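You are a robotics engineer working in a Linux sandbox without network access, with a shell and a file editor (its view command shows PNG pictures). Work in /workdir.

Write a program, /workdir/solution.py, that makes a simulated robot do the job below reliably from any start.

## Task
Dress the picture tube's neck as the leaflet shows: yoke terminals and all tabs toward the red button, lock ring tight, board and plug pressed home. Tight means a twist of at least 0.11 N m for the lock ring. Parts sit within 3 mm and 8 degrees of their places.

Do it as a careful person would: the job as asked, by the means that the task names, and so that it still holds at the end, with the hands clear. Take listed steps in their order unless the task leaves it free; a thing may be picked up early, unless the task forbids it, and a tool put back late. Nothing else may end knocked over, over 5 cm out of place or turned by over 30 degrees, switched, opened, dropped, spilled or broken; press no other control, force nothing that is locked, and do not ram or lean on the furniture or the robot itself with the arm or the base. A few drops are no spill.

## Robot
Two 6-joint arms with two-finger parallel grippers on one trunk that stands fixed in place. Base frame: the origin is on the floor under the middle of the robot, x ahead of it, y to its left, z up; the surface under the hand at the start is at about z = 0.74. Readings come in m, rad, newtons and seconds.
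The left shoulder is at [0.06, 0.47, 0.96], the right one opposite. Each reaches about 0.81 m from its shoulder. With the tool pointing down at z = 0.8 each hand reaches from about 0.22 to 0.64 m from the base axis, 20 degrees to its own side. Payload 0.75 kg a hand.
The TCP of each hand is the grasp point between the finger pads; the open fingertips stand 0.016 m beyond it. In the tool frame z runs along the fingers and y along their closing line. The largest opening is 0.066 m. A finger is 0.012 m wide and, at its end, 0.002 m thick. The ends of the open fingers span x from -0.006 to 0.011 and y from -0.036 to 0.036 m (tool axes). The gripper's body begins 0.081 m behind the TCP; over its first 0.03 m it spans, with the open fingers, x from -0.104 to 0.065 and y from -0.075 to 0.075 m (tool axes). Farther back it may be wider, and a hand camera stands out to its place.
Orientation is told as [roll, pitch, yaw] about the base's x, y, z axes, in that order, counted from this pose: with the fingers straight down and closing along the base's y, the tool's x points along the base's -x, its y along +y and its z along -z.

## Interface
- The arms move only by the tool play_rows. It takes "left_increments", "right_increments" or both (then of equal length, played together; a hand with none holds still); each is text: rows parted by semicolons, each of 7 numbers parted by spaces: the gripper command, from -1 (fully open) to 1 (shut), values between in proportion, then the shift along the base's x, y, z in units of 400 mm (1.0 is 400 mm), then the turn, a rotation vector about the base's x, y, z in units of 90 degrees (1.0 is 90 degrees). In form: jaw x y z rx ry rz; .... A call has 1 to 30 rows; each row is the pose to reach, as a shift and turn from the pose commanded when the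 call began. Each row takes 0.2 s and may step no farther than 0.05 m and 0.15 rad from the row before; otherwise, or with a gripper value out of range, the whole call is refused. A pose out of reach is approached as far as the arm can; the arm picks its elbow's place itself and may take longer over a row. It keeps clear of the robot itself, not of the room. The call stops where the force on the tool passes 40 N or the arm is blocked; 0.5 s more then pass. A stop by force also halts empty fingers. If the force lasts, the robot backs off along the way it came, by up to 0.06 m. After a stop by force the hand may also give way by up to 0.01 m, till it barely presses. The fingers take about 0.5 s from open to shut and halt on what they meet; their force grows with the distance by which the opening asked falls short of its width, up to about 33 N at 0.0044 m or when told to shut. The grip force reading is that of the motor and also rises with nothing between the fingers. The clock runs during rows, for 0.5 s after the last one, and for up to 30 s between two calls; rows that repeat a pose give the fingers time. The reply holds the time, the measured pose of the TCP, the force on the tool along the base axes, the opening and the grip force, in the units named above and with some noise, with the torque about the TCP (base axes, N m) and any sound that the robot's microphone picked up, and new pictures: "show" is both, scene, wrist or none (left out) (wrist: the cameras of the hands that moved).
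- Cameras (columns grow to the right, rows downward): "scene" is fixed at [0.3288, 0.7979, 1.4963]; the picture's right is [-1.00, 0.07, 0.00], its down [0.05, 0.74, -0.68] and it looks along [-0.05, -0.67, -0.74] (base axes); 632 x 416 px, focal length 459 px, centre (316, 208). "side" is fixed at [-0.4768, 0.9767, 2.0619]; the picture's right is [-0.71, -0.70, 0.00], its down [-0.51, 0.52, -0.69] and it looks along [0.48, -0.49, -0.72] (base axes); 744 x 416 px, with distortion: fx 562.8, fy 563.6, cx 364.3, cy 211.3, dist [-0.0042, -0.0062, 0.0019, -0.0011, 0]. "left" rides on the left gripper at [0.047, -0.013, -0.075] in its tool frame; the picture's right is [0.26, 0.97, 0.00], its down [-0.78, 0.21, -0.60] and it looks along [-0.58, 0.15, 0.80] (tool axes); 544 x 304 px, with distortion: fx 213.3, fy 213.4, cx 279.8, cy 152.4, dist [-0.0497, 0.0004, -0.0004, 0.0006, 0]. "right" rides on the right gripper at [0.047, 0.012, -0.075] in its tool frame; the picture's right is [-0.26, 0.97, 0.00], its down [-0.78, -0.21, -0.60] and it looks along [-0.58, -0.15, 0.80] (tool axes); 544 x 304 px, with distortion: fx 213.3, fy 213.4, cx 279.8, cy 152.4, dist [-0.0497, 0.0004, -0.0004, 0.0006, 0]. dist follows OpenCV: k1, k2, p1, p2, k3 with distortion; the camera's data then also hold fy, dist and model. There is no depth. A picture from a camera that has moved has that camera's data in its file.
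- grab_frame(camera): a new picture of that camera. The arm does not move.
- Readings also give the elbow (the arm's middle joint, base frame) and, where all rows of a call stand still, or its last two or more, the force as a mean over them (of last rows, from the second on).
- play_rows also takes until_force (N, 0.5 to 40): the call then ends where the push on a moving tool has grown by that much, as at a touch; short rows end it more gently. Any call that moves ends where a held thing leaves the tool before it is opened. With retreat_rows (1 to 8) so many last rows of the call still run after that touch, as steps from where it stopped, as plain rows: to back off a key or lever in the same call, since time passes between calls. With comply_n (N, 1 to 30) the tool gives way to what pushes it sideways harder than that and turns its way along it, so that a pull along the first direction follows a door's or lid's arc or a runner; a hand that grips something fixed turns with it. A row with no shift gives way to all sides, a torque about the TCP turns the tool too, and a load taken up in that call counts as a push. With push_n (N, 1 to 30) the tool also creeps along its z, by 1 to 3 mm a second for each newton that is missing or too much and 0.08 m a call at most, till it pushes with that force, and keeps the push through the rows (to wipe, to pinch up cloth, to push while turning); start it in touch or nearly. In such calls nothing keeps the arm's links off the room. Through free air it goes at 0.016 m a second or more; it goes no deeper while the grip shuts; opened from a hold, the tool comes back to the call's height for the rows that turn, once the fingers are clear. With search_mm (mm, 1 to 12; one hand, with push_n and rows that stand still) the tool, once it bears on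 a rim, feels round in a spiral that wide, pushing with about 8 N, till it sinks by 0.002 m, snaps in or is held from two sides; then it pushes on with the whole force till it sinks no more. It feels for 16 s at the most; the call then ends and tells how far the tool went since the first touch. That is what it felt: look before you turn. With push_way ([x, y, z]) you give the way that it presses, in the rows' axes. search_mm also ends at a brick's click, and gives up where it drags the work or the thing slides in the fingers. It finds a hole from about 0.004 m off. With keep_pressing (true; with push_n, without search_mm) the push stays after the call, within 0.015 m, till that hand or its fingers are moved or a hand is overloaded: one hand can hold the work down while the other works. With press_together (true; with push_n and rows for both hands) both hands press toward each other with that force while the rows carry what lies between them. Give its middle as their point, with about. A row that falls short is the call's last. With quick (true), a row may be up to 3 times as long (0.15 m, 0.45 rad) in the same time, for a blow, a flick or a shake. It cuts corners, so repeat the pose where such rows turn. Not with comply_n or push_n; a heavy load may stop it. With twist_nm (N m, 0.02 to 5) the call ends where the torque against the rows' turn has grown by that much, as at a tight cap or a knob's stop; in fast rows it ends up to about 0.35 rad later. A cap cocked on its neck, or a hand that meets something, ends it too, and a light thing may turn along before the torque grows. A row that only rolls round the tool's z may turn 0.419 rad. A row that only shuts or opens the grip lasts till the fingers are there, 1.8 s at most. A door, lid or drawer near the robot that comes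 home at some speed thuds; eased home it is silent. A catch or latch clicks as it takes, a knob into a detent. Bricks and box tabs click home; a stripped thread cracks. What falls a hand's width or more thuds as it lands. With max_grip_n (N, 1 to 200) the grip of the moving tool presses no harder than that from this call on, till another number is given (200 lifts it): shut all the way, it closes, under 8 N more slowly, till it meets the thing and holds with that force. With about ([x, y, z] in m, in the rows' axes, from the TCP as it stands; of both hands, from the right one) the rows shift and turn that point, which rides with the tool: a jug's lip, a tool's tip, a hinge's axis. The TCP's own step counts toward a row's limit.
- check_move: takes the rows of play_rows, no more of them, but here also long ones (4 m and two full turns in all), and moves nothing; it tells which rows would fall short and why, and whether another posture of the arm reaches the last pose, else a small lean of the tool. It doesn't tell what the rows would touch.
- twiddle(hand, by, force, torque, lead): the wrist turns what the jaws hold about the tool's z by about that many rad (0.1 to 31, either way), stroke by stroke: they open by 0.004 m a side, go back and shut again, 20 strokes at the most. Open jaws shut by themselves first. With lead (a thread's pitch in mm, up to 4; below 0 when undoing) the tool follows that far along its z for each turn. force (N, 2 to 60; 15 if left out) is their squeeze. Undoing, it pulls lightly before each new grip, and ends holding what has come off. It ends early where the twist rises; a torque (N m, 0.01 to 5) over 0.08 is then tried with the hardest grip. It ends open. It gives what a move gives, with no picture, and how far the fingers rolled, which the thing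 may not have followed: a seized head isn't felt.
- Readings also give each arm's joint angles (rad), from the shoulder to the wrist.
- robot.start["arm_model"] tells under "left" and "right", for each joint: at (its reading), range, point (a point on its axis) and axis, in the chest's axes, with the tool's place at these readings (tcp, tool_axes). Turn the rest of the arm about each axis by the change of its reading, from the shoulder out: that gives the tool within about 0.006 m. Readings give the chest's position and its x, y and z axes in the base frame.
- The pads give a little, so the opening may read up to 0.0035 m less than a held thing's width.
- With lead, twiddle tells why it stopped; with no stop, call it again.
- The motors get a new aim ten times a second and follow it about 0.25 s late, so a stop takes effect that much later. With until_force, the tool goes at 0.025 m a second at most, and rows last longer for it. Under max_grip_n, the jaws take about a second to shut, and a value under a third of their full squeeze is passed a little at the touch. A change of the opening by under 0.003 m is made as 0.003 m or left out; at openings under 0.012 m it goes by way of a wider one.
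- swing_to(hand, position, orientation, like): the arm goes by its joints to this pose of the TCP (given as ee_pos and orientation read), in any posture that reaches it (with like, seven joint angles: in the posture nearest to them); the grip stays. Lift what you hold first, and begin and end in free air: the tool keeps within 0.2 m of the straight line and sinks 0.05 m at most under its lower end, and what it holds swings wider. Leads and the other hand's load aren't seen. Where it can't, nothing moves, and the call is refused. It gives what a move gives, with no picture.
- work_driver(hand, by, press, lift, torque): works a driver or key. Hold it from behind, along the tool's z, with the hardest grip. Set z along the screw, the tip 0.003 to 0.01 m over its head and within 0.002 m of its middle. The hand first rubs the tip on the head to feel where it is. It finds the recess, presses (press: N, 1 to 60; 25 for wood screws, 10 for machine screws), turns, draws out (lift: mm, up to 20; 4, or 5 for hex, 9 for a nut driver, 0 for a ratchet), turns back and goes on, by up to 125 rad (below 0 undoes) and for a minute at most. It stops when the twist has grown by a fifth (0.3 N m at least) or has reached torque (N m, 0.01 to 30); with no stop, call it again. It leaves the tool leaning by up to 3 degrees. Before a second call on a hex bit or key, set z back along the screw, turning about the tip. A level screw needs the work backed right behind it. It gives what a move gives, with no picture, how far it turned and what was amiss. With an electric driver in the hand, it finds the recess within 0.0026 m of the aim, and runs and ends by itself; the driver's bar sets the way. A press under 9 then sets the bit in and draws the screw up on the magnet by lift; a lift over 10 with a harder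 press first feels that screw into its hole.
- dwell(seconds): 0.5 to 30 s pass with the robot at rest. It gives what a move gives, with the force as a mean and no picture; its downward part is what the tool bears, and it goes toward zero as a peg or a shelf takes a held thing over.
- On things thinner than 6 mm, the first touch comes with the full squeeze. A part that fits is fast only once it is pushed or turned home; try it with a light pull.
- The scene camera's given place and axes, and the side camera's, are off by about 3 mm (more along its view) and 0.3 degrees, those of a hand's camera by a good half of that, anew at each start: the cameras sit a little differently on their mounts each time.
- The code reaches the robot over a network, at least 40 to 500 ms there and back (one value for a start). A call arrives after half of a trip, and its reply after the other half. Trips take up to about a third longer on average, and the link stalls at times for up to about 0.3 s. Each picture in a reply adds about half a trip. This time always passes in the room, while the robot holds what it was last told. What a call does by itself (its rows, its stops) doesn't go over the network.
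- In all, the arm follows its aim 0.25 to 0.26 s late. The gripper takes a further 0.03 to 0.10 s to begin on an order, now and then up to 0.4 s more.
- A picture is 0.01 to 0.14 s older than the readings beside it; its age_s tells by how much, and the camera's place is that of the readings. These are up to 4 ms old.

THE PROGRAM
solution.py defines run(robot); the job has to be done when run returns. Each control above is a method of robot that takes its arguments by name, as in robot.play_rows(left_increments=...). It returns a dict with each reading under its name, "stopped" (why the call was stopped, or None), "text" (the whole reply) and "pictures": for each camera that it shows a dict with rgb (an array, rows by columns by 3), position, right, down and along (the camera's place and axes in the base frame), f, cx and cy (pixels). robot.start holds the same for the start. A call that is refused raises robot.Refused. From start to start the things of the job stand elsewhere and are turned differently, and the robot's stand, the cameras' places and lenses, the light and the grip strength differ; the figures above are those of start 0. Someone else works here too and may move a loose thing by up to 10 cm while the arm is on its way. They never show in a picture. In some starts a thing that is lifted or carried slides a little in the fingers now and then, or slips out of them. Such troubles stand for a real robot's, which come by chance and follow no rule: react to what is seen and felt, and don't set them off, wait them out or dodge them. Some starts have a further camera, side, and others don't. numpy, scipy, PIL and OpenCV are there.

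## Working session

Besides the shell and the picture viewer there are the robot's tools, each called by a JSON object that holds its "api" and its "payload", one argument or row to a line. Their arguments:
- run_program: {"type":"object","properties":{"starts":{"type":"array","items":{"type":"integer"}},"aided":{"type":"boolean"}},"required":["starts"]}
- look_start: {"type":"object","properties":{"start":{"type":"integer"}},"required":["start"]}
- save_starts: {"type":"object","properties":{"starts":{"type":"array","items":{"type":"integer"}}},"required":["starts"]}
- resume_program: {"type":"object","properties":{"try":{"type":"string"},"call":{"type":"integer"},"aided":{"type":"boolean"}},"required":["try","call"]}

Start 0 reads:
clock: 0.0
left_ee_pos: [0.27, 0.366, 1.106]
left_orientation: [0.008, 0.014, -0.002]
left_force: [-0.1, 0.3, 0.3]
left_ft_torque: [0.02, -0.03, -0.01]
left_gripper_width: 0.066
left_gripper_force: 0.0
left_joint angles: [0.461, -0.389, 0.0, 1.808, -0.002, 1.74, 0.457]
left_elbow: [0.0069, 0.496, 1.26]
right_ee_pos: [0.2846, 0.0308, 0.9787]
right_orientation: [-0.022, 0.012, 0.009]
right_force: [-1.0, -1.7, -1.0]
right_ft_torque: [0.1, -0.02, 0.01]
right_gripper_width: 0.066
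right_gripper_force: 0.0
right_joint angles: [1.148, 0.817, 0.0, 0.564, 0.002, 1.787, 1.14]
right_elbow: [0.1661, -0.2329, 1.1219]
chest position: [0.0001, -0.0001, 0.9599]
chest axes: [[1.0, -0.0002, 0.0], [0.0002, 1.0, 0.0], [0.0, 0.0, 1.0]]
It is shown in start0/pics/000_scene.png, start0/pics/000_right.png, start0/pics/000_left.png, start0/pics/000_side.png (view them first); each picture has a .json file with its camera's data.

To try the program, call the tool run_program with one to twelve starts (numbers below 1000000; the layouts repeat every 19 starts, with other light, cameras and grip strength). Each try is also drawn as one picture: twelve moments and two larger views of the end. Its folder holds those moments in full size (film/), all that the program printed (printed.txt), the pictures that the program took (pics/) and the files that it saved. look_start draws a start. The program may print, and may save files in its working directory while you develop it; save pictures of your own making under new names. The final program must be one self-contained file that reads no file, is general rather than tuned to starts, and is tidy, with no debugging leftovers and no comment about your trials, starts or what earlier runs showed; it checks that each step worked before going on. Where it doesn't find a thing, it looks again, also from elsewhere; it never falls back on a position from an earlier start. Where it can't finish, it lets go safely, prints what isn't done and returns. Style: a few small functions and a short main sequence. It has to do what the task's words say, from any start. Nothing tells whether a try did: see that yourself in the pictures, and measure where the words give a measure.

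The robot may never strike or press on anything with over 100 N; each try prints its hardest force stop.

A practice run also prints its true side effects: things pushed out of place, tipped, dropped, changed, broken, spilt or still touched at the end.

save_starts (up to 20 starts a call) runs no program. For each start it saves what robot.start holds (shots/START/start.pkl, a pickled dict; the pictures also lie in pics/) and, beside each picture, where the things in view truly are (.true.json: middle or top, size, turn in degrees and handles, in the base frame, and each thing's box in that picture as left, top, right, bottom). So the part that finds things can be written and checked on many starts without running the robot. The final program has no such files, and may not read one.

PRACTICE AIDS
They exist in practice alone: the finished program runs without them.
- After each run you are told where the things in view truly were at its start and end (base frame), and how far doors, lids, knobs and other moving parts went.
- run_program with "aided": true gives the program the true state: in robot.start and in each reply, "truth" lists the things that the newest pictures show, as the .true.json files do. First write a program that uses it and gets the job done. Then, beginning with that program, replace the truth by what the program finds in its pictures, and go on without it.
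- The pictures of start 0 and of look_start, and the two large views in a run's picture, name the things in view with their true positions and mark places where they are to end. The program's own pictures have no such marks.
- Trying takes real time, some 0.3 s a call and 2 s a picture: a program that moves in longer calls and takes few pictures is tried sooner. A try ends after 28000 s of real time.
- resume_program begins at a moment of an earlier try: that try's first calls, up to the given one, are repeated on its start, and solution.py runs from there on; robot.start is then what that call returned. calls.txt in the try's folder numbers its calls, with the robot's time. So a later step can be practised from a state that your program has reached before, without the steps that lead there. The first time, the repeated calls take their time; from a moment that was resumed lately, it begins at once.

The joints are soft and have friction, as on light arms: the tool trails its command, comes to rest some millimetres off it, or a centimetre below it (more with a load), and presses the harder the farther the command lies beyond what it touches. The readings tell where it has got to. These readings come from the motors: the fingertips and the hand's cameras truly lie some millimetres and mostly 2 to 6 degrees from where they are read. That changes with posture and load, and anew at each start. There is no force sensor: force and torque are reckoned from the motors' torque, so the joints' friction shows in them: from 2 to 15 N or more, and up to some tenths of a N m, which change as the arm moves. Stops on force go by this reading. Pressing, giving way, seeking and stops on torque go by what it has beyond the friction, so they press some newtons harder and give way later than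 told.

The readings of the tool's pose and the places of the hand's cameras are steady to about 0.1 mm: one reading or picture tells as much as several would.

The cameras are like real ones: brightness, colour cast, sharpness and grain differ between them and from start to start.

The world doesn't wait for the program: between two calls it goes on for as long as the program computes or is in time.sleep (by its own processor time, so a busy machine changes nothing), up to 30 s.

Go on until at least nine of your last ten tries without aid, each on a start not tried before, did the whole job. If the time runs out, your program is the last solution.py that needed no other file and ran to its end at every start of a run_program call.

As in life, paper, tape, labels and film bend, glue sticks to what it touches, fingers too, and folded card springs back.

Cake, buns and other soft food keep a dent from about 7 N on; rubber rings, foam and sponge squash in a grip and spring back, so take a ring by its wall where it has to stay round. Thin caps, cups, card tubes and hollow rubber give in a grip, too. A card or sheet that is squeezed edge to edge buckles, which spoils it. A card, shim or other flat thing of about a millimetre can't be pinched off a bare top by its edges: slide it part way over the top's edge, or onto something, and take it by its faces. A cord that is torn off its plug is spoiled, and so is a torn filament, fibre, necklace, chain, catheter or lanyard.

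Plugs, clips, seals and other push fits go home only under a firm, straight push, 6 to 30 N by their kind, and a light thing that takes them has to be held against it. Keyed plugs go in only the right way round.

```bash
cd /workdir; ls -laR . | head -50; cat start0/pics/*.json; nproc; free -g; python3 -V; pip list 2>/dev/null
```

```text
.:
total 16
drwxr-xr-x  4 agent agent 4096 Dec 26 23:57 .
drwxr-xr-x 22 root  root  4096 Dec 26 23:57 ..
drwxr-xr-x  2 agent agent 4096 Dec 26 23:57 pics
drwxr-xr-x  3 agent agent 4096 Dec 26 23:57 start0

./pics:
total 8
drwxr-xr-x 2 agent agent 4096 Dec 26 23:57 .
drwxr-xr-x 4 agent agent 4096 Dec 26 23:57 ..

./start0:
total 12
drwxr-xr-x 3 agent agent 4096 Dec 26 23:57 .
drwxr-xr-x 4 agent agent 4096 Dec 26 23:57 ..
drwxr-xr-x 2 agent agent 4096 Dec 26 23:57 pics

./start0/pics:
total 1328
drwxr-xr-x 2 agent agent   4096 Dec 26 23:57 .
drwxr-xr-x 3 agent agent   4096 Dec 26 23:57 ..
-rw-r--r-- 1 agent agent    277 Jan  1  1970 000_left.json
-rw-r--r-- 1 agent agent 236567 Jan  1  1970 000_left.png
-rw-r--r-- 1 agent agent    279 Jan  1  1970 000_right.json
-rw-r--r-- 1 agent agent 222165 Jan  1  1970 000_right.png
-rw-r--r-- 1 agent agent    195 Jan  1  1970 000_scene.json
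-rw-r--r-- 1 agent agent 399461 Jan  1  1970 000_scene.png
-rw-r--r-- 1 agent agent    280 Jan  1  1970 000_side.json
-rw-r--r-- 1 agent agent 469747 Jan  1  1970 000_side.png
{"position": [0.2237, 0.3542, 1.1822], "right": [-0.2538, 0.9672, 0.0139], "down": [0.7855, 0.1977, 0.5864], "along": [0.5644, 0.1598, -0.8099], "f": 213.3, "cx": 279.8, "cy": 152.4, "fy": 213.4, "dist": [-0.0497, 0.0004, -0.0004, 0.0006, 0], "model": "radial", "age_s": 0.019}{"position": [0.2383, 0.0451, 1.0544], "right": [0.2474, 0.9686, -0.0241], "down": [0.7853, -0.1858, 0.5906], "along": [0.5675, -0.1651, -0.8066], "f": 213.3, "cx": 279.8, "cy": 152.4, "fy": 213.4, "dist": [-0.0497, 0.0004, -0.0004, 0.0006, 0], "model": "radial", "age_s": 0.037}{"position": [0.3288, 0.7979, 1.4963], "right": [-0.9973, 0.074, 0.0], "down": [0.0546, 0.7351, -0.6758], "along": [-0.05, -0.6739, -0.7371], "f": 458.9, "cx": 316.0, "cy": 208.0, "age_s": 0.026}{"position": [-0.4768, 0.9767, 2.0619], "right": [-0.7145, -0.6996, 0.0], "down": [-0.5069, 0.5177, -0.6893], "along": [0.4822, -0.4925, -0.7245], "f": 562.8, "cx": 364.3, "cy": 211.3, "fy": 563.6, "dist": [-0.0042, -0.0062, 0.0019, -0.0011, 0], "model": "radial", "age_s": 0.028}2
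               total        used        free      shared  buff/cache   available
Mem:               3           0           3           0           0           3
Swap:              0           0           0
Python 3.13.15
```

View /workdir/start0/pics/000_scene.png

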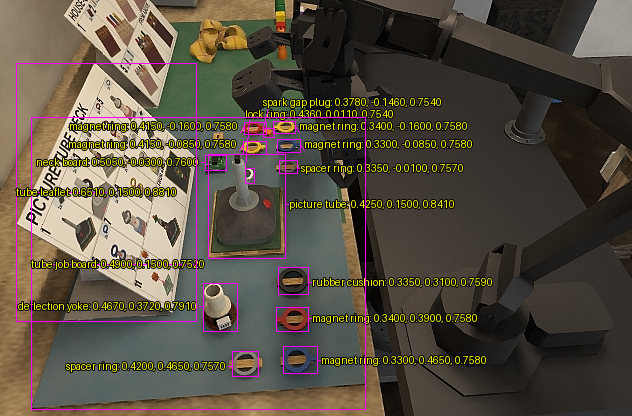

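View /workdir/start0/pics/000_right.png

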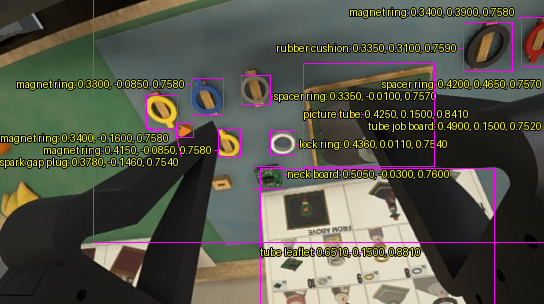

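View /workdir/start0/pics/000_left.png

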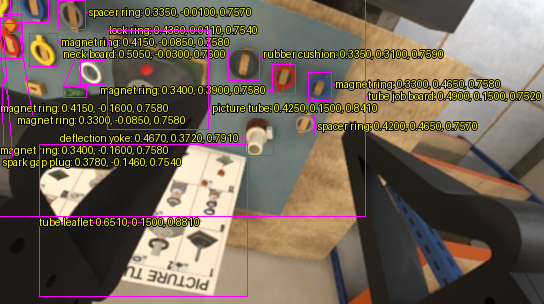

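View /workdir/start0/pics/000_side.png

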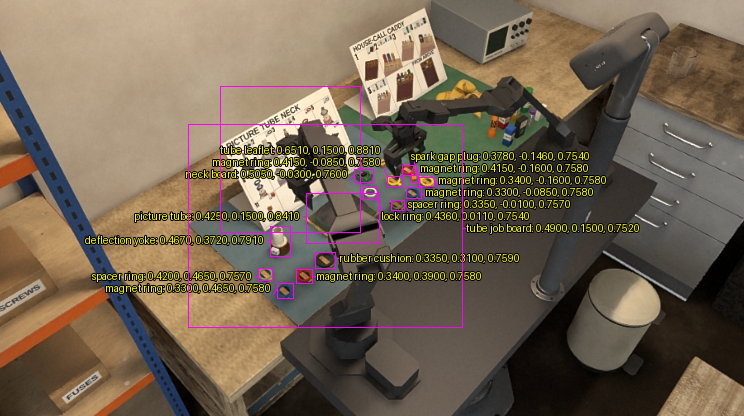

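{"api": "save_starts", "payload": {
  "starts": [0,1,2,3,4,5,6,7,8,9,10,11,12,13,14,15,16,17,18]
}}

```text
shots/0: start.pkl, pics/000_scene.true.json, pics/000_right.true.json, pics/000_left.true.json, pics/000_side.true.json
shots/1: start.pkl, pics/000_scene.true.json, pics/000_right.true.json, pics/000_left.true.json, pics/000_side.true.json
shots/2: start.pkl, pics/000_scene.true.json, pics/000_right.true.json, pics/000_left.true.json, pics/000_side.true.json
shots/3: start.pkl, pics/000_scene.true.json, pics/000_right.true.json, pics/000_left.true.json, pics/000_side.true.json
shots/4: start.pkl, pics/000_scene.true.json, pics/000_right.true.json, pics/000_left.true.json, pics/000_side.true.json
shots/5: start.pkl, pics/000_scene.true.json, pics/000_right.true.json, pics/000_left.true.json, pics/000_side.true.json
shots/6: start.pkl, pics/000_scene.true.json, pics/000_right.true.json, pics/000_left.true.json, pics/000_side.true.json
shots/7: start.pkl, pics/000_scene.true.json, pics/000_right.true.json, pics/000_left.true.json, pics/000_side.true.json
shots/8: start.pkl, pics/000_scene.true.json, pics/000_right.true.json, pics/000_left.true.json, pics/000_side.true.json
shots/9: start.pkl, pics/000_scene.true.json, pics/000_right.true.json, pics/000_left.true.json, pics/000_side.true.json
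shots/10: start.pkl, pics/000_scene.true.json, pics/000_right.true.json, pics/000_left.true.json, pics/000_side.true.json
shots/11: start.pkl, pics/000_scene.true.json, pics/000_right.true.json, pics/000_left.true.json, pics/000_side.true.json
shots/12: start.pkl, pics/000_scene.true.json, pics/000_right.true.json, pics/000_left.true.json, pics/000_side.true.json
shots/13: start.pkl, pics/000_scene.true.json, pics/000_right.true.json, pics/000_left.true.json, pics/000_side.true.json
shots/14: start.pkl, pics/000_scene.true.json, pics/000_right.true.json, pics/000_left.true.json, pics/000_side.true.json
shots/15: start.pkl, pics/000_scene.true.json, pics/000_right.true.json, pics/000_left.true.json, pics/000_side.true.json
shots/16: start.pkl, pics/000_scene.true.json, pics/000_right.true.json, pics/000_left.true.json, pics/000_side.true.json
shots/17: start.pkl, pics/000_scene.true.json, pics/000_right.true.json, pics/000_left.true.json, pics/000_side.true.json
shots/18: start.pkl, pics/000_scene.true.json, pics/000_right.true.json, pics/000_left.true.json, pics/000_side.true.json
```

```bash
cd /workdir; ls shots/0/pics; python3 -c "
import json,pickle
d=json.load(open('shots/0/pics/000_scene.true.json'))
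print(type(d))
for t in (d if isinstance(d,list) else d.items()): print(t)
s=pickle.load(open('shots/0/start.pkl','rb'))
for k,v in s.items():
    if k=='pictures':
        for c,p in v.items(): print(c,{a:(b if a!='rgb' else b.shape) for a,b in p.items()})
    else: print(k,v)
"; python3 -c "
import numpy,scipy,cv2,PIL;print(numpy.__version__,scipy.__version__,cv2.__version__,PIL.__version__)"; python3 -c "import matplotlib"; python3 -c "import torch"; python3 -c "import sklearn"; which gcc g++ cc
```

```text
000_left.json
000_left.png
000_left.true.json
000_right.json
000_right.png
000_right.true.json
000_scene.json
000_scene.png
000_scene.true.json
000_side.json
000_side.png
000_side.true.json
<class 'dict'>
('time_s', 0.0)
('things', [{'name': 'rubber cushion', 'centre': [0.335, 0.31, 0.759], 'size': [0.054, 0.054, 0.006], 'yaw': -90.0, 'tilt': 0, 'foot_top_z': [0.756, 0.762], 'box': [278, 267, 308, 294]}, {'name': 'deflection yoke', 'centre': [0.467, 0.372, 0.791], 'size': [0.056, 0.061, 0.086], 'yaw': -158.0, 'tilt': 0, 'foot_top_z': [0.748, 0.834], 'box': [203, 283, 237, 331]}, {'name': 'magnet ring', 'centre': [0.415, -0.16, 0.758], 'size': [0.044, 0.055, 0.004], 'yaw': -90.0, 'tilt': 0, 'foot_top_z': [0.756, 0.76], 'box': [244, 122, 266, 134]}, {'name': 'magnet ring', 'centre': [0.34, 0.39, 0.758], 'size': [0.044, 0.055, 0.004], 'yaw': 90.0, 'tilt': 0, 'foot_top_z': [0.756, 0.76], 'box': [276, 307, 308, 331]}, {'name': 'spacer ring', 'centre': [0.42, 0.465, 0.757], 'size': [0.041, 0.041, 0.003], 'yaw': -90.0, 'tilt': 0, 'foot_top_z': [0.756, 0.759], 'box': [232, 351, 258, 376]}, {'name': 'magnet ring', 'centre': [0.33, -0.085, 0.758], 'size': [0.044, 0.055, 0.004], 'yaw': -90.0, 'tilt': 0, 'foot_top_z': [0.756, 0.76], 'box': [277, 139, 300, 152]}, {'name': 'magnet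 ring', 'centre': [0.33, 0.465, 0.758], 'size': [0.044, 0.055, 0.004], 'yaw': -90.0, 'tilt': 0, 'foot_top_z': [0.756, 0.76], 'box': [283, 346, 317, 373]}, {'name': 'spacer ring', 'centre': [0.335, -0.01, 0.757], 'size': [0.041, 0.041, 0.003], 'yaw': -90.0, 'tilt': 0, 'foot_top_z': [0.756, 0.759], 'box': [279, 160, 297, 173]}, {'name': 'magnet ring', 'centre': [0.34, -0.16, 0.758], 'size': [0.044, 0.055, 0.004], 'yaw': 90.0, 'tilt': 0, 'foot_top_z': [0.756, 0.76], 'box': [273, 121, 295, 133]}, {'name': 'magnet ring', 'centre': [0.415, -0.085, 0.758], 'size': [0.044, 0.055, 0.004], 'yaw': -90.0, 'tilt': 0, 'foot_top_z': [0.756, 0.76], 'box': [243, 141, 266, 154]}, {'name': 'lock ring', 'centre': [0.436, 0.011, 0.754], 'size': [0.041, 0.041, 0.012], 'yaw': -136.0, 'tilt': 0, 'foot_top_z': [0.748, 0.76], 'box': [245, 168, 254, 183]}, {'name': 'neck board', 'centre': [0.505, -0.03, 0.76], 'size': [0.046, 0.046, 0.025], 'yaw': -90.0, 'tilt': 0, 'foot_top_z': [0.748, 0.773], 'box': [205, 155, 226, 170]}, {'name': 'spark gap plug', 'centre': [0.378, -0.146, 0.754], 'size': [0.02, 0.012, 0.024], 'yaw': 138.0, 'tilt': 90, 'foot_top_z': [0.748, 0.76], 'box': [263, 128, 274, 137]}, {'name': 'picture tube', 'centre': [0.425, 0.15, 0.841], 'size': [0.184, 0.152, 0.186], 'yaw': -90.0, 'tilt': 0, 'foot_top_z': [0.748, 0.934], 'box': [208, 154, 285, 258]}, {'name': 'tube job board', 'centre': [0.49, 0.15, 0.752], 'size': [0.72, 0.53, 0.024], 'yaw': -90.0, 'tilt': 0, 'foot_top_z': [0.74, 0.764], 'box': [31, 117, 365, 409]}, {'name': 'tube leaflet', 'centre': [0.651, 0.15, 0.881], 'size': [0.42, 0.193, 0.265], 'yaw': -90.0, 'tilt': 0, 'foot_top_z': [0.748, 1.013], 'box': [16, 63, 196, 321]}])
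stopped None
text clock: 0.0
left_ee_pos: [0.27, 0.366, 1.106]
left_orientation: [0.008, 0.014, -0.002]
left_force: [-0.1, 0.3, 0.3]
left_ft_torque: [0.02, -0.03, -0.01]
left_gripper_width: 0.066
left_gripper_force: 0.0
left_joint angles: [0.461, -0.389, 0.0, 1.808, -0.002, 1.74, 0.457]
left_elbow: [0.0069, 0.496, 1.26]
right_ee_pos: [0.2846, 0.0308, 0.9787]
right_orientation: [-0.022, 0.012, 0.009]
right_force: [-1.0, -1.7, -1.0]
right_ft_torque: [0.1, -0.02, 0.01]
right_gripper_width: 0.066
right_gripper_force: 0.0
right_joint angles: [1.148, 0.817, 0.0, 0.564, 0.002, 1.787, 1.14]
right_elbow: [0.1661, -0.2329, 1.1219]
chest position: [0.0001, -0.0001, 0.9599]
chest axes: [[1.0, -0.0002, 0.0], [0.0002, 1.0, 0.0], [0.0, 0.0, 1.0]]
clock 0.0
left_ee_pos [0.27, 0.366, 1.106]
left_orientation [0.008, 0.014, -0.002]
left_force [-0.1, 0.3, 0.3]
left_ft_torque [0.02, -0.03, -0.01]
left_gripper_width 0.066
left_gripper_force 0.0
left_joint angles [0.461, -0.389, 0.0, 1.808, -0.002, 1.74, 0.457]
left_elbow [0.0069, 0.496, 1.26]
right_ee_pos [0.2846, 0.0308, 0.9787]
right_orientation [-0.022, 0.012, 0.009]
right_force [-1.0, -1.7, -1.0]
right_ft_torque [0.1, -0.02, 0.01]
right_gripper_width 0.066
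right_gripper_force 0.0
right_joint angles [1.148, 0.817, 0.0, 0.564, 0.002, 1.787, 1.14]
right_elbow [0.1661, -0.2329, 1.1219]
chest position [0.0001, -0.0001, 0.9599]
chest axes [[1.0, -0.0002, 0.0], [0.0002, 1.0, 0.0], [0.0, 0.0, 1.0]]
scene {'position': array([0.3288, 0.7979, 1.4963]), 'right': array([-0.9973,  0.074 ,  0.    ]), 'down': array([ 0.0546,  0.7351, -0.6758]), 'along': array([-0.05  , -0.6739, -0.7371]), 'f': 458.9, 'cx': 316.0, 'cy': 208.0, 'age_s': 0.026, 'rgb': (416, 632, 3)}
right {'position': array([0.2383, 0.0451, 1.0544]), 'right': array([ 0.2474,  0.9686, -0.0241]), 'down': array([ 0.7853, -0.1858,  0.5906]), 'along': array([ 0.5675, -0.1651, -0.8066]), 'f': 213.3, 'cx': 279.8, 'cy': 152.4, 'fy': 213.4, 'dist': array([-0.0497,  0.0004, -0.0004,  0.0006,  0.    ]), 'model': 'radial', 'age_s': 0.037, 'rgb': (304, 544, 3)}
left {'position': array([0.2237, 0.3542, 1.1822]), 'right': array([-0.2538,  0.9672,  0.0139]), 'down': array([0.7855, 0.1977, 0.5864]), 'along': array([ 0.5644,  0.1598, -0.8099]), 'f': 213.3, 'cx': 279.8, 'cy': 152.4, 'fy': 213.4, 'dist': array([-0.0497,  0.0004, -0.0004,  0.0006,  0.    ]), 'model': 'radial', 'age_s': 0.019, 'rgb': (304, 544, 3)}
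side {'position': array([-0.4768,  0.9767,  2.0619]), 'right': array([-0.7145, -0.6996,  0.    ]), 'down': array([-0.5069,  0.5177, -0.6893]), 'along': array([ 0.4822, -0.4925, -0.7245]), 'f': 562.8, 'cx': 364.3, 'cy': 211.3, 'fy': 563.6, 'dist': array([-0.0042, -0.0062,  0.0019, -0.0011,  0.    ]), 'model': 'radial', 'age_s': 0.028, 'rgb': (416, 744, 3)}
arm_model {'left': {'at': [0.46042, -0.38973, 0.0, 1.80799, -0.00105, 1.74044, 0.45797], 'range': [[-3.05433, 3.05433], [-1.81514, 1.22173], [0.0, 0.0], [0.03491, 3.10669], [-3.05433, 3.05433], [-1.8326, 2.19911], [-3.05433, 3.05433]], 'point': [[0.06, 0.47, -0.048], [0.06, 0.47, 0.0], [0.06, 0.47, 0.0], [0.0073, 0.4962, 0.3001], [0.1843, 0.4083, 0.3305], [0.2729, 0.3644, 0.3457], [0.2713, 0.3653, 0.241]], 'axis': [[0.0, 0.0, -1.0], [0.4443, 0.8959, 0.0], [0.0, 0.0, 0.0], [0.4443, 0.8959, 0.0], [-0.8855, 0.4392, -0.1519], [0.4442, 0.8959, 0.001], [0.0149, -0.0085, 0.9999]], 'slides': [False, False, False, False, False, False, False], 'tcp': [0.27, 0.3661, 0.146], 'tool_axes': [[-0.9999, 0.0015, 0.0141], [0.0016, 1.0, 0.0085], [-0.0141, 0.0085, -0.9999]]}, 'right': {'at': [1.14895, 0.81734, 0.0, 0.56322, 0.00157, 1.78704, 1.13935], 'range': [[-3.05433, 3.05433], [-1.81514, 1.22173], [0.0, 0.0], [0.03491, 3.10669], [-3.05433, 3.05433], [-1.8326, 2.19911], [-3.05433, 3.05433]], 'point': [[0.06, -0.47, -0.0481], [0.06, -0.47, 0.0], [0.06, -0.47, 0.0], [0.1663, -0.2332, 0.1618], [0.2467, -0.054, 0.1996], [0.2869, 0.0356, 0.2185], [0.2856, 0.0332, 0.1138]], 'axis': [[0.0, 0.0, 1.0], [-0.9124, 0.4094, 0.0], [0.0, 0.0, 0.0], [-0.9124, 0.4094, 0.0], [0.402, 0.8959, 0.189], [-0.9125, 0.4091, 0.0015], [-0.012, -0.0231, -0.9997]], 'slides': [False, False, False, False, False, False, False], 'tcp': [0.2845, 0.031, 0.0188], 'tool_axes':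 [[-0.9999, -0.009, 0.0114], [-0.0093, 0.9997, -0.023], [-0.0112, -0.0231, -0.9997]]}}
2.3.5 1.16.1 4.12.0 12.3.0Traceback (most recent call last):
  File "<string>", line 1, in <module>
    import matplotlib
ModuleNotFoundError: No module named 'matplotlib'
Traceback (most recent call last):
  File "<string>", line 1, in <module>
    import torch
ModuleNotFoundError: No module named 'torch'
Traceback (most recent call last):
  File "<string>", line 1, in <module>
    import sklearn
ModuleNotFoundError: No module named 'sklearn'
which: no gcc in (/usr/local/sbin:/usr/local/bin:/usr/sbin:/usr/bin:/sbin:/bin)
which: no g++ in (/usr/local/sbin:/usr/local/bin:/usr/sbin:/usr/bin:/sbin:/bin)
which: no cc in (/usr/local/sbin:/usr/local/bin:/usr/sbin:/usr/bin:/sbin:/bin)
```

```bash
cd /workdir; mkdir -p v tools; cat > tools/crop.py <<'E'
import sys
from PIL import Image
# crop.py in out l t r b scale
a=sys.argv
im=Image.open(a[1]).convert('RGB')
l,t,r,b=map(int,a[3:7]); s=float(a[7])
im.crop((l,t,r,b)).resize((int((r-l)*s),int((b-t)*s)),Image.BICUBIC).save(a[2])
E
python3 tools/crop.py shots/0/pics/000_scene.png v/a.png 0 50 380 416 3
python3 - <<'E'
import json,pickle
for i in range(19):
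    d={}
    s=pickle.load(open(f'shots/{i}/start.pkl','rb'))
    print('---',i,list(s['pictures']),s['left_ee_pos'],s['right_ee_pos'],s['chest position'],s['pictures']['scene']['position'], s['pictures']['scene']['rgb'].shape,s['pictures']['scene']['f'],s['pictures']['left']['rgb'].shape,s['pictures']['left']['f'])
    T=json.load(open(f'shots/{i}/pics/000_scene.true.json'))['things']
    print('  '+'; '.join(f"{t['name'].split()[0][:4]}{t['name'].split()[-1][:1]} {t['centre'][0]:.3f} {t['centre'][1]:.3f} {t['yaw']:.0f}" for t in T if i<4 or t['name'] in('picture tube','tube job board','deflection yoke')), [t['foot_top_z'][0] for t in T if t['name']=='picture tube'])
E
```

```text
--- 0 ['scene', 'right', 'left', 'side'] [0.27, 0.366, 1.106] [0.2846, 0.0308, 0.9787] [0.0001, -0.0001, 0.9599] [0.3288 0.7979 1.4963] (416, 632, 3) 458.9 (304, 544, 3) 213.3
  rubbc 0.335 0.310 -90; defly 0.467 0.372 -158; magnr 0.415 -0.160 -90; magnr 0.340 0.390 90; spacr 0.420 0.465 -90; magnr 0.330 -0.085 -90; magnr 0.330 0.465 -90; spacr 0.335 -0.010 -90; magnr 0.340 -0.160 90; magnr 0.415 -0.085 -90; lockr 0.436 0.011 -136; neckb 0.505 -0.030 -90; sparp 0.378 -0.146 138; pictt 0.425 0.150 -90; tubeb 0.490 0.150 -90; tubel 0.651 0.150 -90 [0.748]
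--- 1 ['scene', 'right', 'left', 'side'] [0.3979, 0.3053, 1.04] [0.2847, -0.0407, 1.0409] [-0.0, -0.0002, 0.9601] [0.0346 0.7703 1.3878] (416, 632, 3) 571.5 (304, 544, 3) 213.3
  rubbc 0.335 0.260 -90; defly 0.478 0.297 -19; magnr 0.415 -0.210 -90; magnr 0.340 0.340 90; spacr 0.420 0.415 -90; magnr 0.330 -0.135 -90; magnr 0.330 0.415 -90; spacr 0.335 -0.060 -90; magnr 0.340 -0.210 90; magnr 0.415 -0.135 -90; lockr 0.420 -0.060 -90; neckb 0.492 -0.087 -45; sparp 0.456 -0.162 141; pictt 0.425 0.100 -90; tubeb 0.490 0.100 -90; tubel 0.651 0.100 -90 [0.748]
--- 2 ['scene', 'right', 'left', 'side'] [0.3872, 0.3471, 1.0862] [0.3478, -0.0505, 1.0012] [-0.0, 0.0002, 0.9599] [0.8255 0.4021 1.5113] (416, 632, 3) 512.0 (304, 544, 3) 213.3
  rubbc 0.285 0.260 -90; defly 0.466 0.405 -177; magnr 0.365 -0.210 -90; magnr 0.290 0.340 90; spacr 0.370 0.415 -90; magnr 0.280 -0.135 -90; magnr 0.280 0.415 -90; spacr 0.285 -0.060 -90; magnr 0.290 -0.210 90; magnr 0.365 -0.135 -90; lockr 0.419 -0.043 -99; neckb 0.431 -0.109 -86; sparp 0.293 -0.273 99; pictt 0.375 0.100 -90; tubeb 0.440 0.100 -90; tubel 0.601 0.100 -90 [0.748]
--- 3 ['scene', 'right', 'left', 'side'] [0.3622, 0.208, 1.0315] [0.3787, -0.1725, 0.9816] [0.0001, 0.0001, 0.9599] [ 0.0642 -0.7486  1.3499] (416, 632, 3) 556.9 (304, 544, 3) 213.3
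  rubbc 0.285 0.160 -90; defly 0.410 0.233 -5; magnr 0.365 -0.310 -90; magnr 0.290 0.240 90; spacr 0.370 0.315 -90; magnr 0.280 -0.235 -90; magnr 0.280 0.315 -90; spacr 0.285 -0.160 -90; magnr 0.290 -0.310 90; magnr 0.365 -0.235 -90; lockr 0.253 -0.091 -146; neckb 0.428 -0.135 -94; sparp 0.356 -0.357 158; pictt 0.375 0.000 -90; tubeb 0.440 0.000 -90; tubel 0.601 0.000 -90 [0.748]
--- 4 ['scene', 'right', 'left', 'side'] [0.2633, 0.3718, 1.1099] [0.2873, 0.0037, 1.0388] [-0.0, 0.0001, 0.9599] [-0.233  -0.3608  1.3728] (416, 632, 3) 555.3 (304, 544, 3) 213.3
  defly 0.426 0.416 31; pictt 0.375 0.200 -90; tubeb 0.440 0.200 -90 [0.748]
--- 5 ['scene', 'right', 'left', 'side'] [0.3002, 0.1879, 1.0765] [0.3361, -0.1049, 0.9817] [0.0, -0.0001, 0.9601] [-0.1766  0.5572  1.4041] (416, 632, 3) 505.8 (304, 544, 3) 213.3
  defly 0.378 0.228 -142; pictt 0.375 0.000 -90; tubeb 0.440 0.000 -90 [0.748]
--- 6 ['scene', 'right', 'left', 'side'] [0.3783, 0.1767, 0.9811] [0.3394, -0.0944, 0.9811] [0.0001, 0.0001, 0.9602] [-0.0703  0.7614  1.3749] (416, 632, 3) 571.5 (304, 544, 3) 213.3
  defly 0.446 0.374 120; pictt 0.375 0.000 -90; tubeb 0.440 0.000 -90 [0.748]
--- 7 ['scene', 'right', 'left', 'side'] [0.3097, 0.3295, 1.0914] [0.3511, -0.0004, 0.9789] [-0.0, 0.0001, 0.9601] [ 0.7482 -0.3568  1.5063] (416, 632, 3) 431.4 (304, 544, 3) 213.3
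  defly 0.446 0.496 65; pictt 0.375 0.150 -90; tubeb 0.440 0.150 -90 [0.748]
--- 8 ['scene', 'right', 'left', 'side'] [0.3817, 0.1689, 0.9817] [0.3346, -0.1097, 1.0021] [-0.0001, -0.0, 0.9601] [-0.2354  0.4714  1.4611] (416, 632, 3) 546.8 (304, 544, 3) 213.3
  defly 0.384 0.190 -45; pictt 0.375 0.000 -90; tubeb 0.440 0.000 -90 [0.748]
--- 9 ['scene', 'right', 'left', 'side'] [0.3732, 0.1877, 1.0214] [0.3197, -0.1503, 1.0317] [0.0001, 0.0001, 0.9599] [-0.1285  0.3891  1.5882] (416, 632, 3) 475.8 (304, 544, 3) 213.3
  defly 0.369 0.166 81; pictt 0.375 0.000 -90; tubeb 0.440 0.000 -90 [0.748]
--- 10 ['scene', 'right', 'left', 'side'] [0.3582, 0.2164, 1.0576] [0.3383, -0.097, 1.0079] [-0.0002, -0.0002, 0.9599] [-0.1516  0.4404  1.5382] (416, 632, 3) 485.8 (304, 544, 3) 213.3
  defly 0.375 0.221 67; pictt 0.375 0.000 -90; tubeb 0.440 0.000 -90 [0.748]
--- 11 ['scene', 'right', 'left', 'side'] [0.3687, 0.2995, 1.1033] [0.3508, -0.0198, 0.9791] [-0.0001, -0.0001, 0.9601] [-0.2457 -0.5095  1.4012] (416, 632, 3) 500.1 (304, 544, 3) 213.3
  defly 0.337 0.293 -121; pictt 0.325 0.050 -90; tubeb 0.390 0.050 -90 [0.748]
--- 12 ['scene', 'right', 'left', 'side'] [0.2833, 0.0566, 1.0449] [0.3072, -0.1755, 1.0838] [0.0, -0.0001, 0.9598] [-0.1029  0.2935  1.6012] (416, 632, 3) 473.7 (304, 544, 3) 213.3
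  defly 0.424 0.104 -83; pictt 0.375 -0.100 -90; tubeb 0.440 -0.100 -90 [0.748]
--- 13 ['scene', 'right', 'left', 'side'] [0.3768, 0.1802, 0.9817] [0.3353, -0.1077, 0.9812] [0.0, -0.0, 0.9599] [-0.3014  0.5288  1.4073] (416, 632, 3) 571.5 (304, 544, 3) 213.3
  defly 0.443 0.318 -173; pictt 0.375 0.000 -90; tubeb 0.440 0.000 -90 [0.748]
--- 14 ['scene', 'right', 'left', 'side'] [0.4231, 0.3879, 1.0179] [0.3506, -0.0029, 0.979] [0.0, -0.0002, 0.9601] [ 0.7633 -0.4166  1.4761] (416, 632, 3) 459.8 (304, 544, 3) 213.3
  defly 0.433 0.378 81; pictt 0.425 0.150 -90; tubeb 0.490 0.150 -90 [0.748]
--- 15 ['scene', 'right', 'left', 'side'] [0.4326, 0.3246, 1.0142] [0.3466, -0.0596, 1.0028] [-0.0001, -0.0001, 0.96] [-0.3622 -0.6473  1.6802] (416, 632, 3) 571.5 (304, 544, 3) 213.3
  defly 0.495 0.428 145; pictt 0.425 0.100 -90; tubeb 0.490 0.100 -90 [0.748]
--- 16 ['scene', 'right', 'left', 'side'] [0.3107, 0.1703, 1.1038] [0.3382, -0.097, 0.9808] [0.0001, 0.0001, 0.9599] [-0.2175  0.4725  1.4575] (416, 632, 3) 532.2 (304, 544, 3) 213.3
  defly 0.442 0.261 -11; pictt 0.375 0.000 -90; tubeb 0.440 0.000 -90 [0.748]
--- 17 ['scene', 'right', 'left', 'side'] [0.365, 0.3972, 1.0127] [0.2869, -0.0223, 1.0318] [-0.0002, -0.0001, 0.9601] [ 0.8231 -0.1377  1.5936] (416, 632, 3) 461.6 (304, 544, 3) 213.3
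  defly 0.441 0.365 -92; pictt 0.425 0.150 -90; tubeb 0.490 0.150 -90 [0.748]
--- 18 ['scene', 'right', 'left', 'side'] [0.2997, 0.1884, 1.0827] [0.3249, -0.1381, 1.005] [0.0001, -0.0, 0.96] [0.6731 0.2757 1.6376] (416, 632, 3) 535.2 (304, 544, 3) 213.3
  defly 0.402 0.202 55; pictt 0.375 0.000 -90; tubeb 0.440 0.000 -90 [0.748]
```

View /workdir/v/a.png

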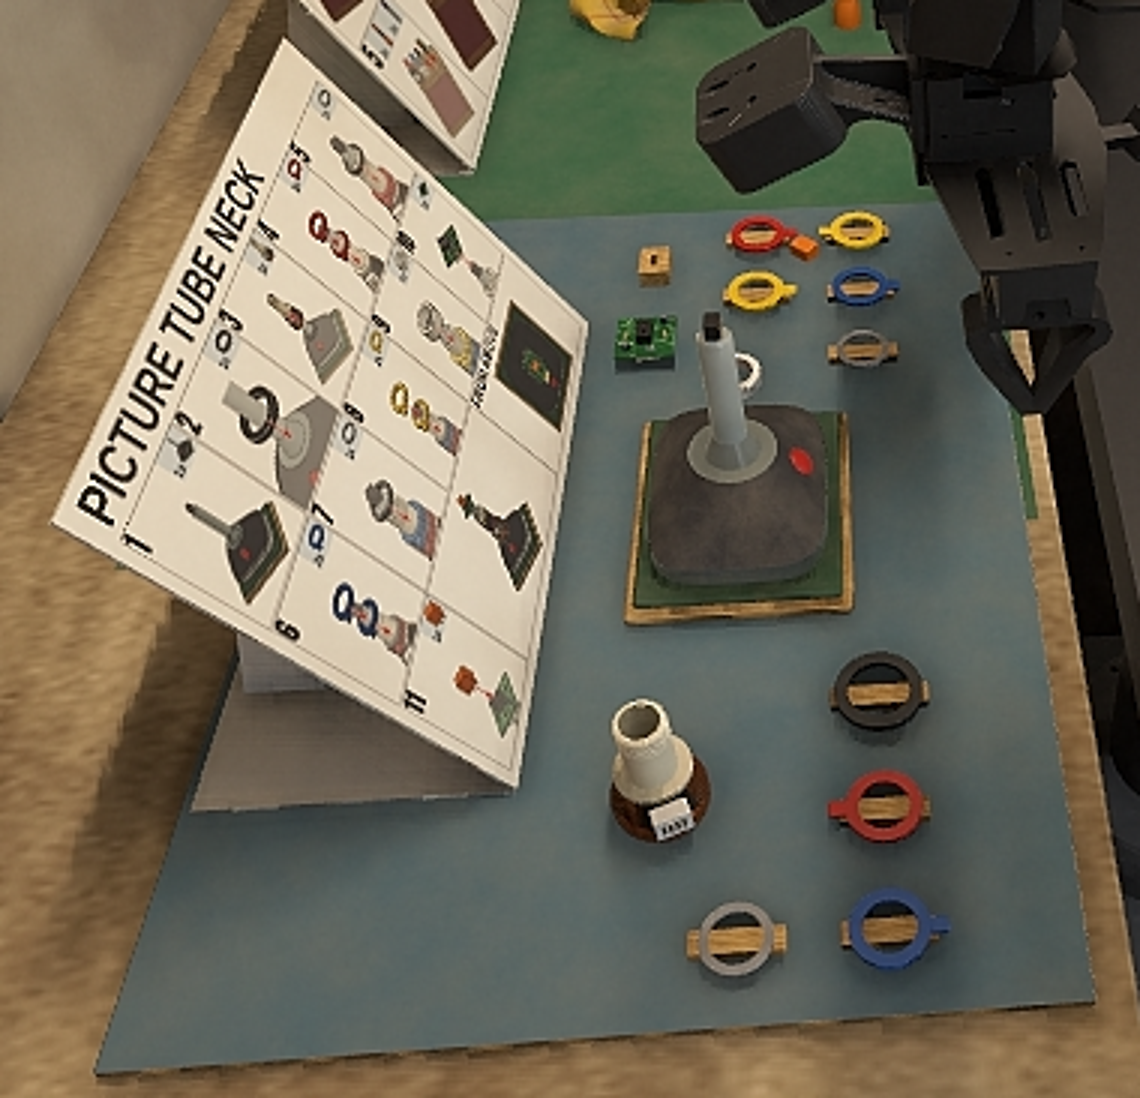

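```bash
cd /workdir; python3 - <<'E'
from PIL import Image
ids=[1,2,3,4,6,7,9,11,12,14,15,18]
W=Image.new('RGB',(632*3,416*4))
for k,i in enumerate(ids):
    W.paste(Image.open(f'shots/{i}/pics/000_scene.png'),(632*(k%3),416*(k//3)))
W.save('v/a.png')
E
```

```text
(no output)
```

View /workdir/v/a.png

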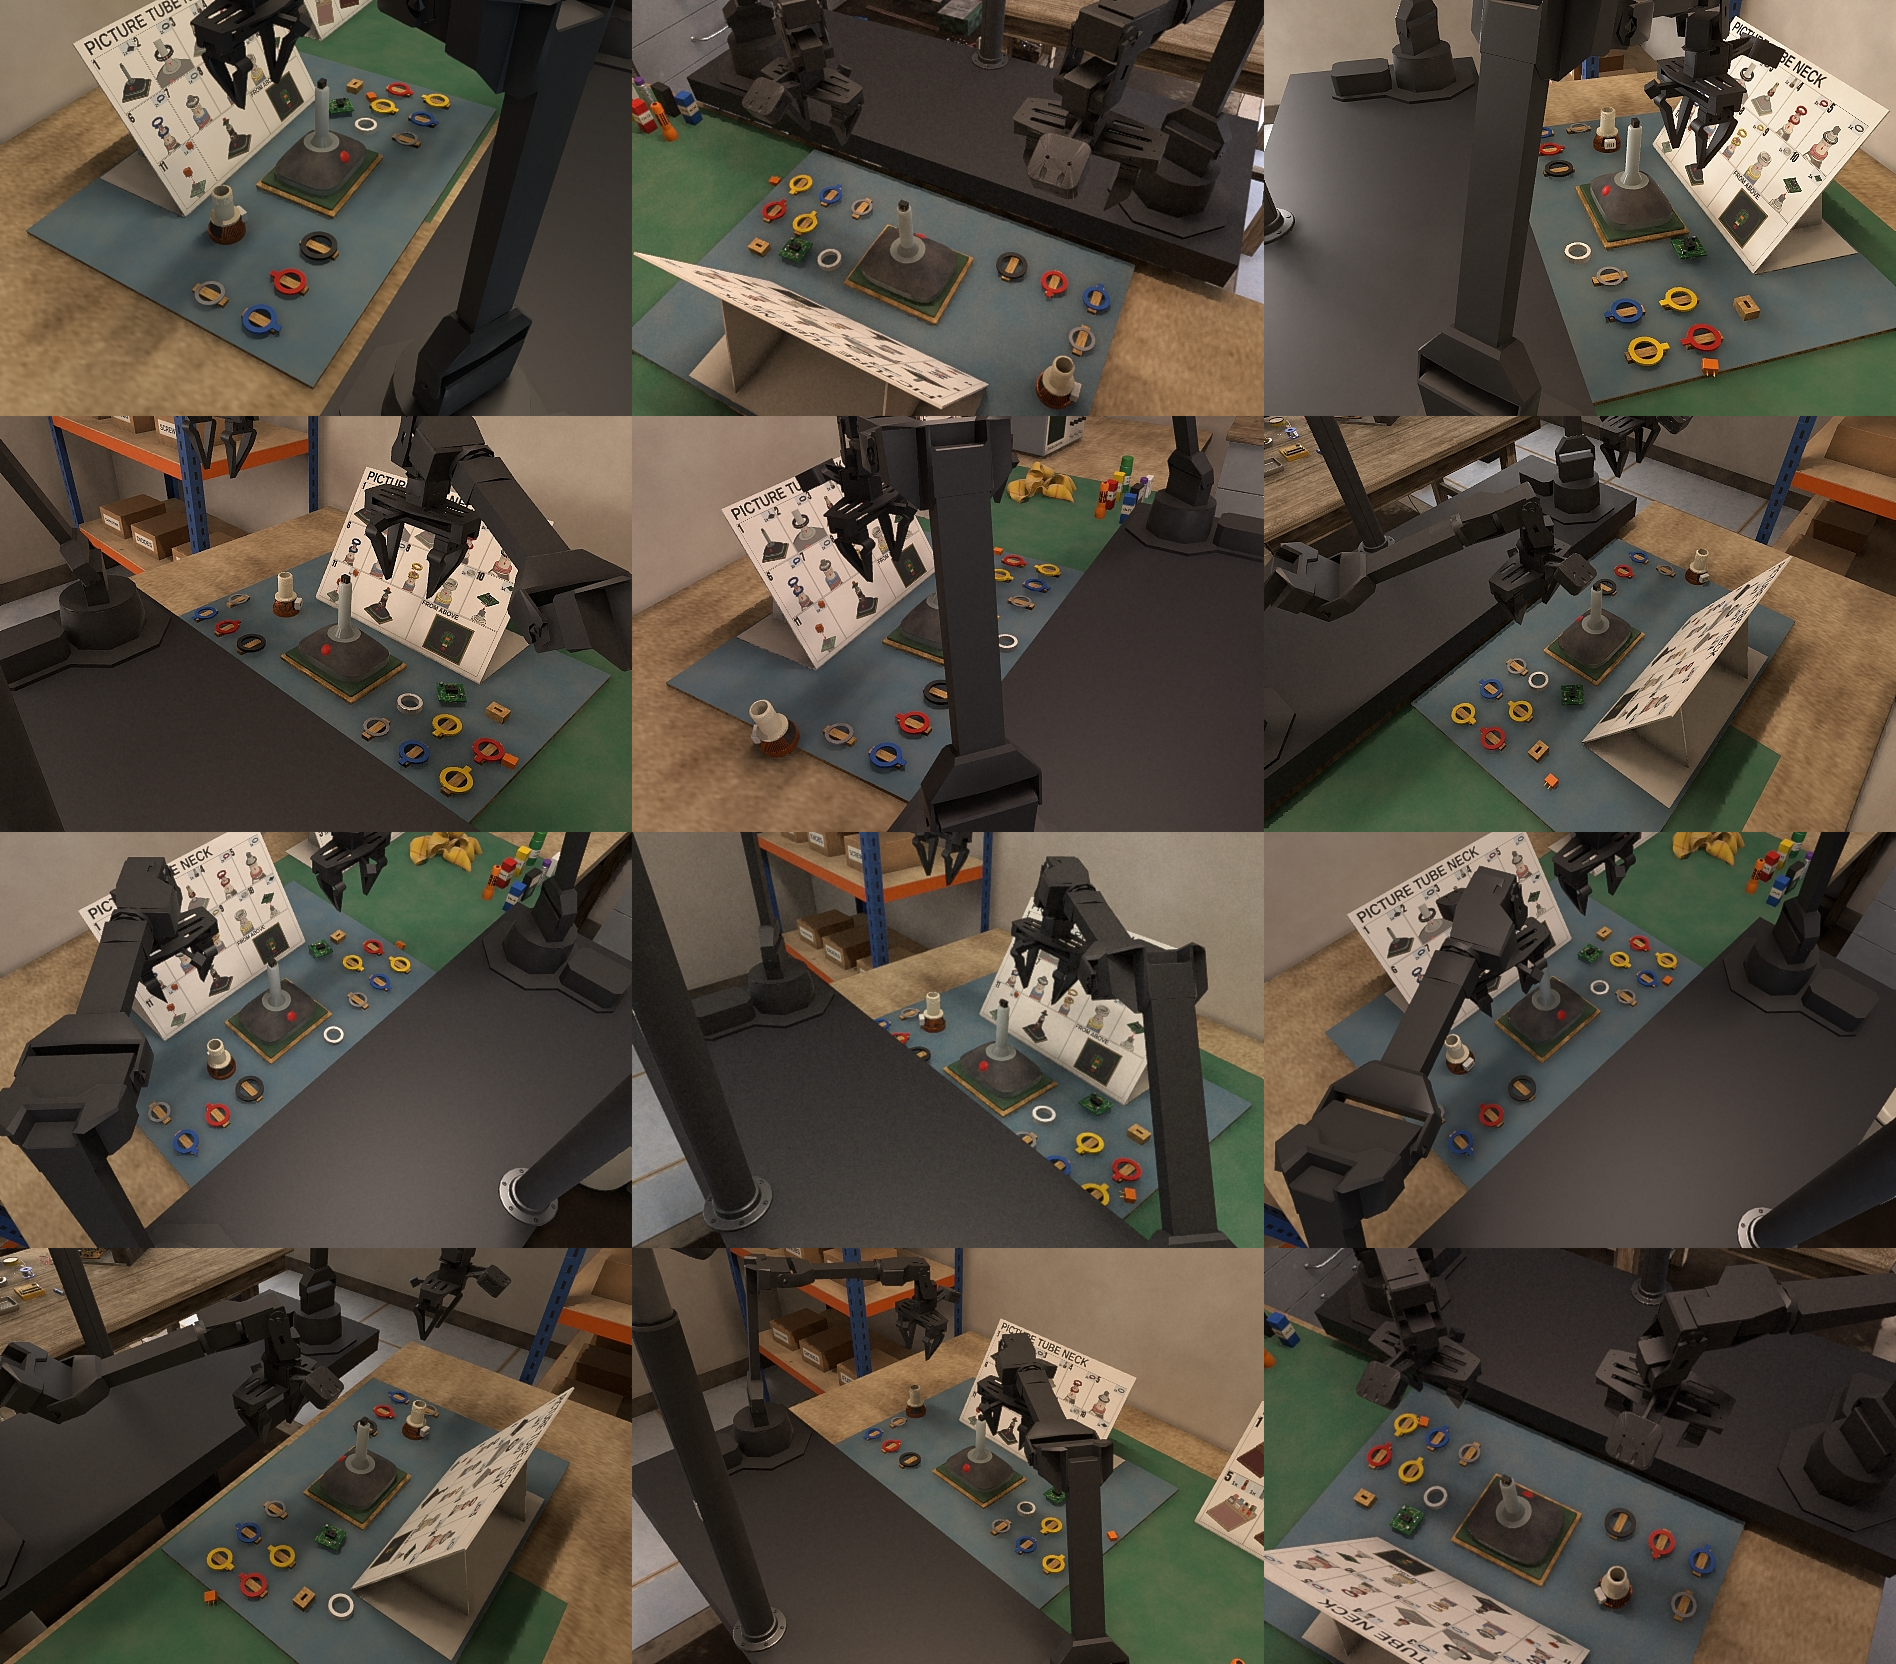

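```bash
cd /workdir; python3 - <<'E'
import json,pickle,glob
for i in range(19):
    T={}
    for f in glob.glob(f'shots/{i}/pics/*.true.json'):
        for t in json.load(open(f))['things']:
            T[(t['name'],tuple(t['centre']))]=t
    T=list(T.values())
    tb=[t for t in T if t['name']=='picture tube'][0]
    o=tb['centre']
    s=f"{i:2d} tube {o[0]:.3f} {o[1]:+.3f} y{tb['yaw']:.0f} n={len(T)} |"
    for n in ['deflection yoke','lock ring','neck board','spark gap plug']:
        for t in T:
            if t['name']==n:
                s+=f" {n.split()[-1]} {t['centre'][0]-o[0]:+.3f} {t['centre'][1]-o[1]:+.3f} z{t['centre'][2]:.3f} y{t['yaw']:.0f} t{t['tilt']} |"
    print(s)
    r=sorted((round(t['centre'][0]-o[0],3),round(t['centre'][1]-o[1],3),t['yaw']) for t in T if t['name'] in('magnet ring','spacer ring','rubber cushion'))
    if i==0: r0=r; print(r)
    elif r!=r0: print('   DIFF',[x for x in r if x not in r0])
    print('    others',set(t['name'] for t in T)-{'deflection yoke','lock ring','neck board','spark gap plug','magnet ring','spacer ring','rubber cushion','picture tube','tube job board','tube leaflet'}) if i<1 else 0
print(json.load(open('shots/0/pics/000_side.true.json')).keys())
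E
```

```text
 0 tube 0.425 +0.150 y-90 n=16 | yoke +0.042 +0.222 z0.791 y-158 t0 | ring +0.011 -0.139 z0.754 y-136 t0 | board +0.080 -0.180 z0.760 y-90 t0 | plug -0.047 -0.296 z0.754 y138 t90 |
[(-0.095, -0.235, -90.0), (-0.095, 0.315, -90.0), (-0.09, -0.16, -90.0), (-0.09, 0.16, -90.0), (-0.085, -0.31, 90.0), (-0.085, 0.24, 90.0), (-0.01, -0.31, -90.0), (-0.01, -0.235, -90.0), (-0.005, 0.315, -90.0)]
    others set()
 1 tube 0.425 +0.100 y-90 n=16 | yoke +0.053 +0.197 z0.791 y-19 t0 | ring -0.005 -0.160 z0.754 y-90 t0 | board +0.067 -0.187 z0.760 y-45 t0 | plug +0.031 -0.262 z0.754 y141 t90 |
 2 tube 0.375 +0.100 y-90 n=16 | yoke +0.091 +0.305 z0.791 y-177 t0 | ring +0.044 -0.143 z0.754 y-99 t0 | board +0.056 -0.209 z0.760 y-86 t0 | plug -0.082 -0.373 z0.746 y99 t90 |
 3 tube 0.375 +0.000 y-90 n=16 | yoke +0.035 +0.233 z0.791 y-5 t0 | ring -0.122 -0.091 z0.754 y-146 t0 | board +0.053 -0.135 z0.760 y-94 t0 | plug -0.019 -0.357 z0.754 y158 t90 |
 4 tube 0.375 +0.200 y-90 n=16 | yoke +0.051 +0.216 z0.791 y31 t0 | ring -0.005 -0.160 z0.754 y-90 t0 | board +0.062 -0.195 z0.760 y132 t0 | plug +0.005 -0.343 z0.754 y-82 t90 |
 5 tube 0.375 +0.000 y-90 n=16 | yoke +0.003 +0.228 z0.791 y-142 t0 | ring -0.118 -0.042 z0.754 y-116 t0 | board +0.059 -0.176 z0.760 y104 t0 | plug -0.034 -0.388 z0.746 y-11 t90 |
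 6 tube 0.375 +0.000 y-90 n=16 | yoke +0.071 +0.374 z0.789 y120 t16 | ring -0.122 -0.019 z0.754 y-53 t0 | board +0.083 -0.210 z0.760 y41 t0 | plug +0.048 -0.344 z0.754 y-179 t90 |
 7 tube 0.375 +0.150 y-90 n=16 | yoke +0.071 +0.346 z0.791 y65 t0 | ring -0.028 -0.158 z0.754 y-111 t0 | board +0.052 -0.143 z0.760 y-47 t0 | plug +0.135 -0.305 z0.754 y178 t90 |
 8 tube 0.375 +0.000 y-90 n=16 | yoke +0.009 +0.190 z0.791 y-45 t0 | ring -0.005 -0.160 z0.754 y-90 t0 | board +0.080 -0.180 z0.760 y-90 t0 | plug +0.029 -0.335 z0.754 y92 t90 |
 9 tube 0.375 +0.000 y-90 n=16 | yoke -0.006 +0.166 z0.791 y81 t0 | ring -0.118 -0.051 z0.754 y-167 t0 | board +0.079 -0.212 z0.760 y73 t0 | plug -0.044 -0.366 z0.751 y0 t123 |
10 tube 0.375 +0.000 y-90 n=16 | yoke +0.000 +0.221 z0.791 y67 t0 | ring -0.114 -0.033 z0.754 y171 t0 | board +0.080 -0.180 z0.760 y-90 t0 | plug -0.128 -0.367 z0.752 y42 t106 |
11 tube 0.325 +0.050 y-90 n=16 | yoke +0.012 +0.243 z0.791 y-121 t0 | ring -0.014 -0.136 z0.754 y165 t0 | board +0.080 -0.180 z0.760 y-90 t0 | plug -0.045 -0.340 z0.754 y40 t90 |
12 tube 0.375 -0.100 y-90 n=16 | yoke +0.049 +0.204 z0.791 y-83 t0 | ring -0.029 -0.138 z0.754 y103 t0 | board +0.057 -0.200 z0.760 y95 t0 | plug -0.125 -0.263 z0.754 y-85 t90 |
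13 tube 0.375 +0.000 y-90 n=16 | yoke +0.068 +0.318 z0.791 y-173 t0 | ring -0.121 -0.098 z0.754 y118 t0 | board +0.063 -0.168 z0.760 y153 t0 | plug +0.100 -0.359 z0.754 y-176 t90 |
14 tube 0.425 +0.150 y-90 n=16 | yoke +0.008 +0.228 z0.791 y81 t0 | ring +0.136 -0.246 z0.754 y6 t0 | board +0.039 -0.147 z0.760 y-169 t0 | plug -0.047 -0.371 z0.750 y-138 t73 |
15 tube 0.425 +0.100 y-90 n=16 | yoke +0.070 +0.328 z0.791 y145 t0 | ring -0.005 -0.160 z0.754 y-90 t0 | board +0.080 -0.180 z0.760 y-90 t0 | plug +0.073 -0.347 z0.754 y-120 t90 |
16 tube 0.375 +0.000 y-90 n=16 | yoke +0.067 +0.261 z0.791 y-11 t0 | ring -0.005 -0.160 z0.754 y-90 t0 | board +0.084 -0.202 z0.760 y159 t0 | plug -0.035 -0.380 z0.746 y-165 t90 |
17 tube 0.425 +0.150 y-90 n=16 | yoke +0.016 +0.215 z0.791 y-92 t0 | ring +0.008 -0.169 z0.754 y-109 t0 | board +0.080 -0.180 z0.760 y-90 t0 | plug +0.046 -0.331 z0.754 y49 t90 |
18 tube 0.375 +0.000 y-90 n=16 | yoke +0.027 +0.202 z0.791 y55 t0 | ring +0.018 -0.163 z0.754 y165 t0 | board +0.080 -0.180 z0.760 y-90 t0 | plug -0.107 -0.285 z0.758 y-156 t113 |
dict_keys(['time_s', 'things'])
```

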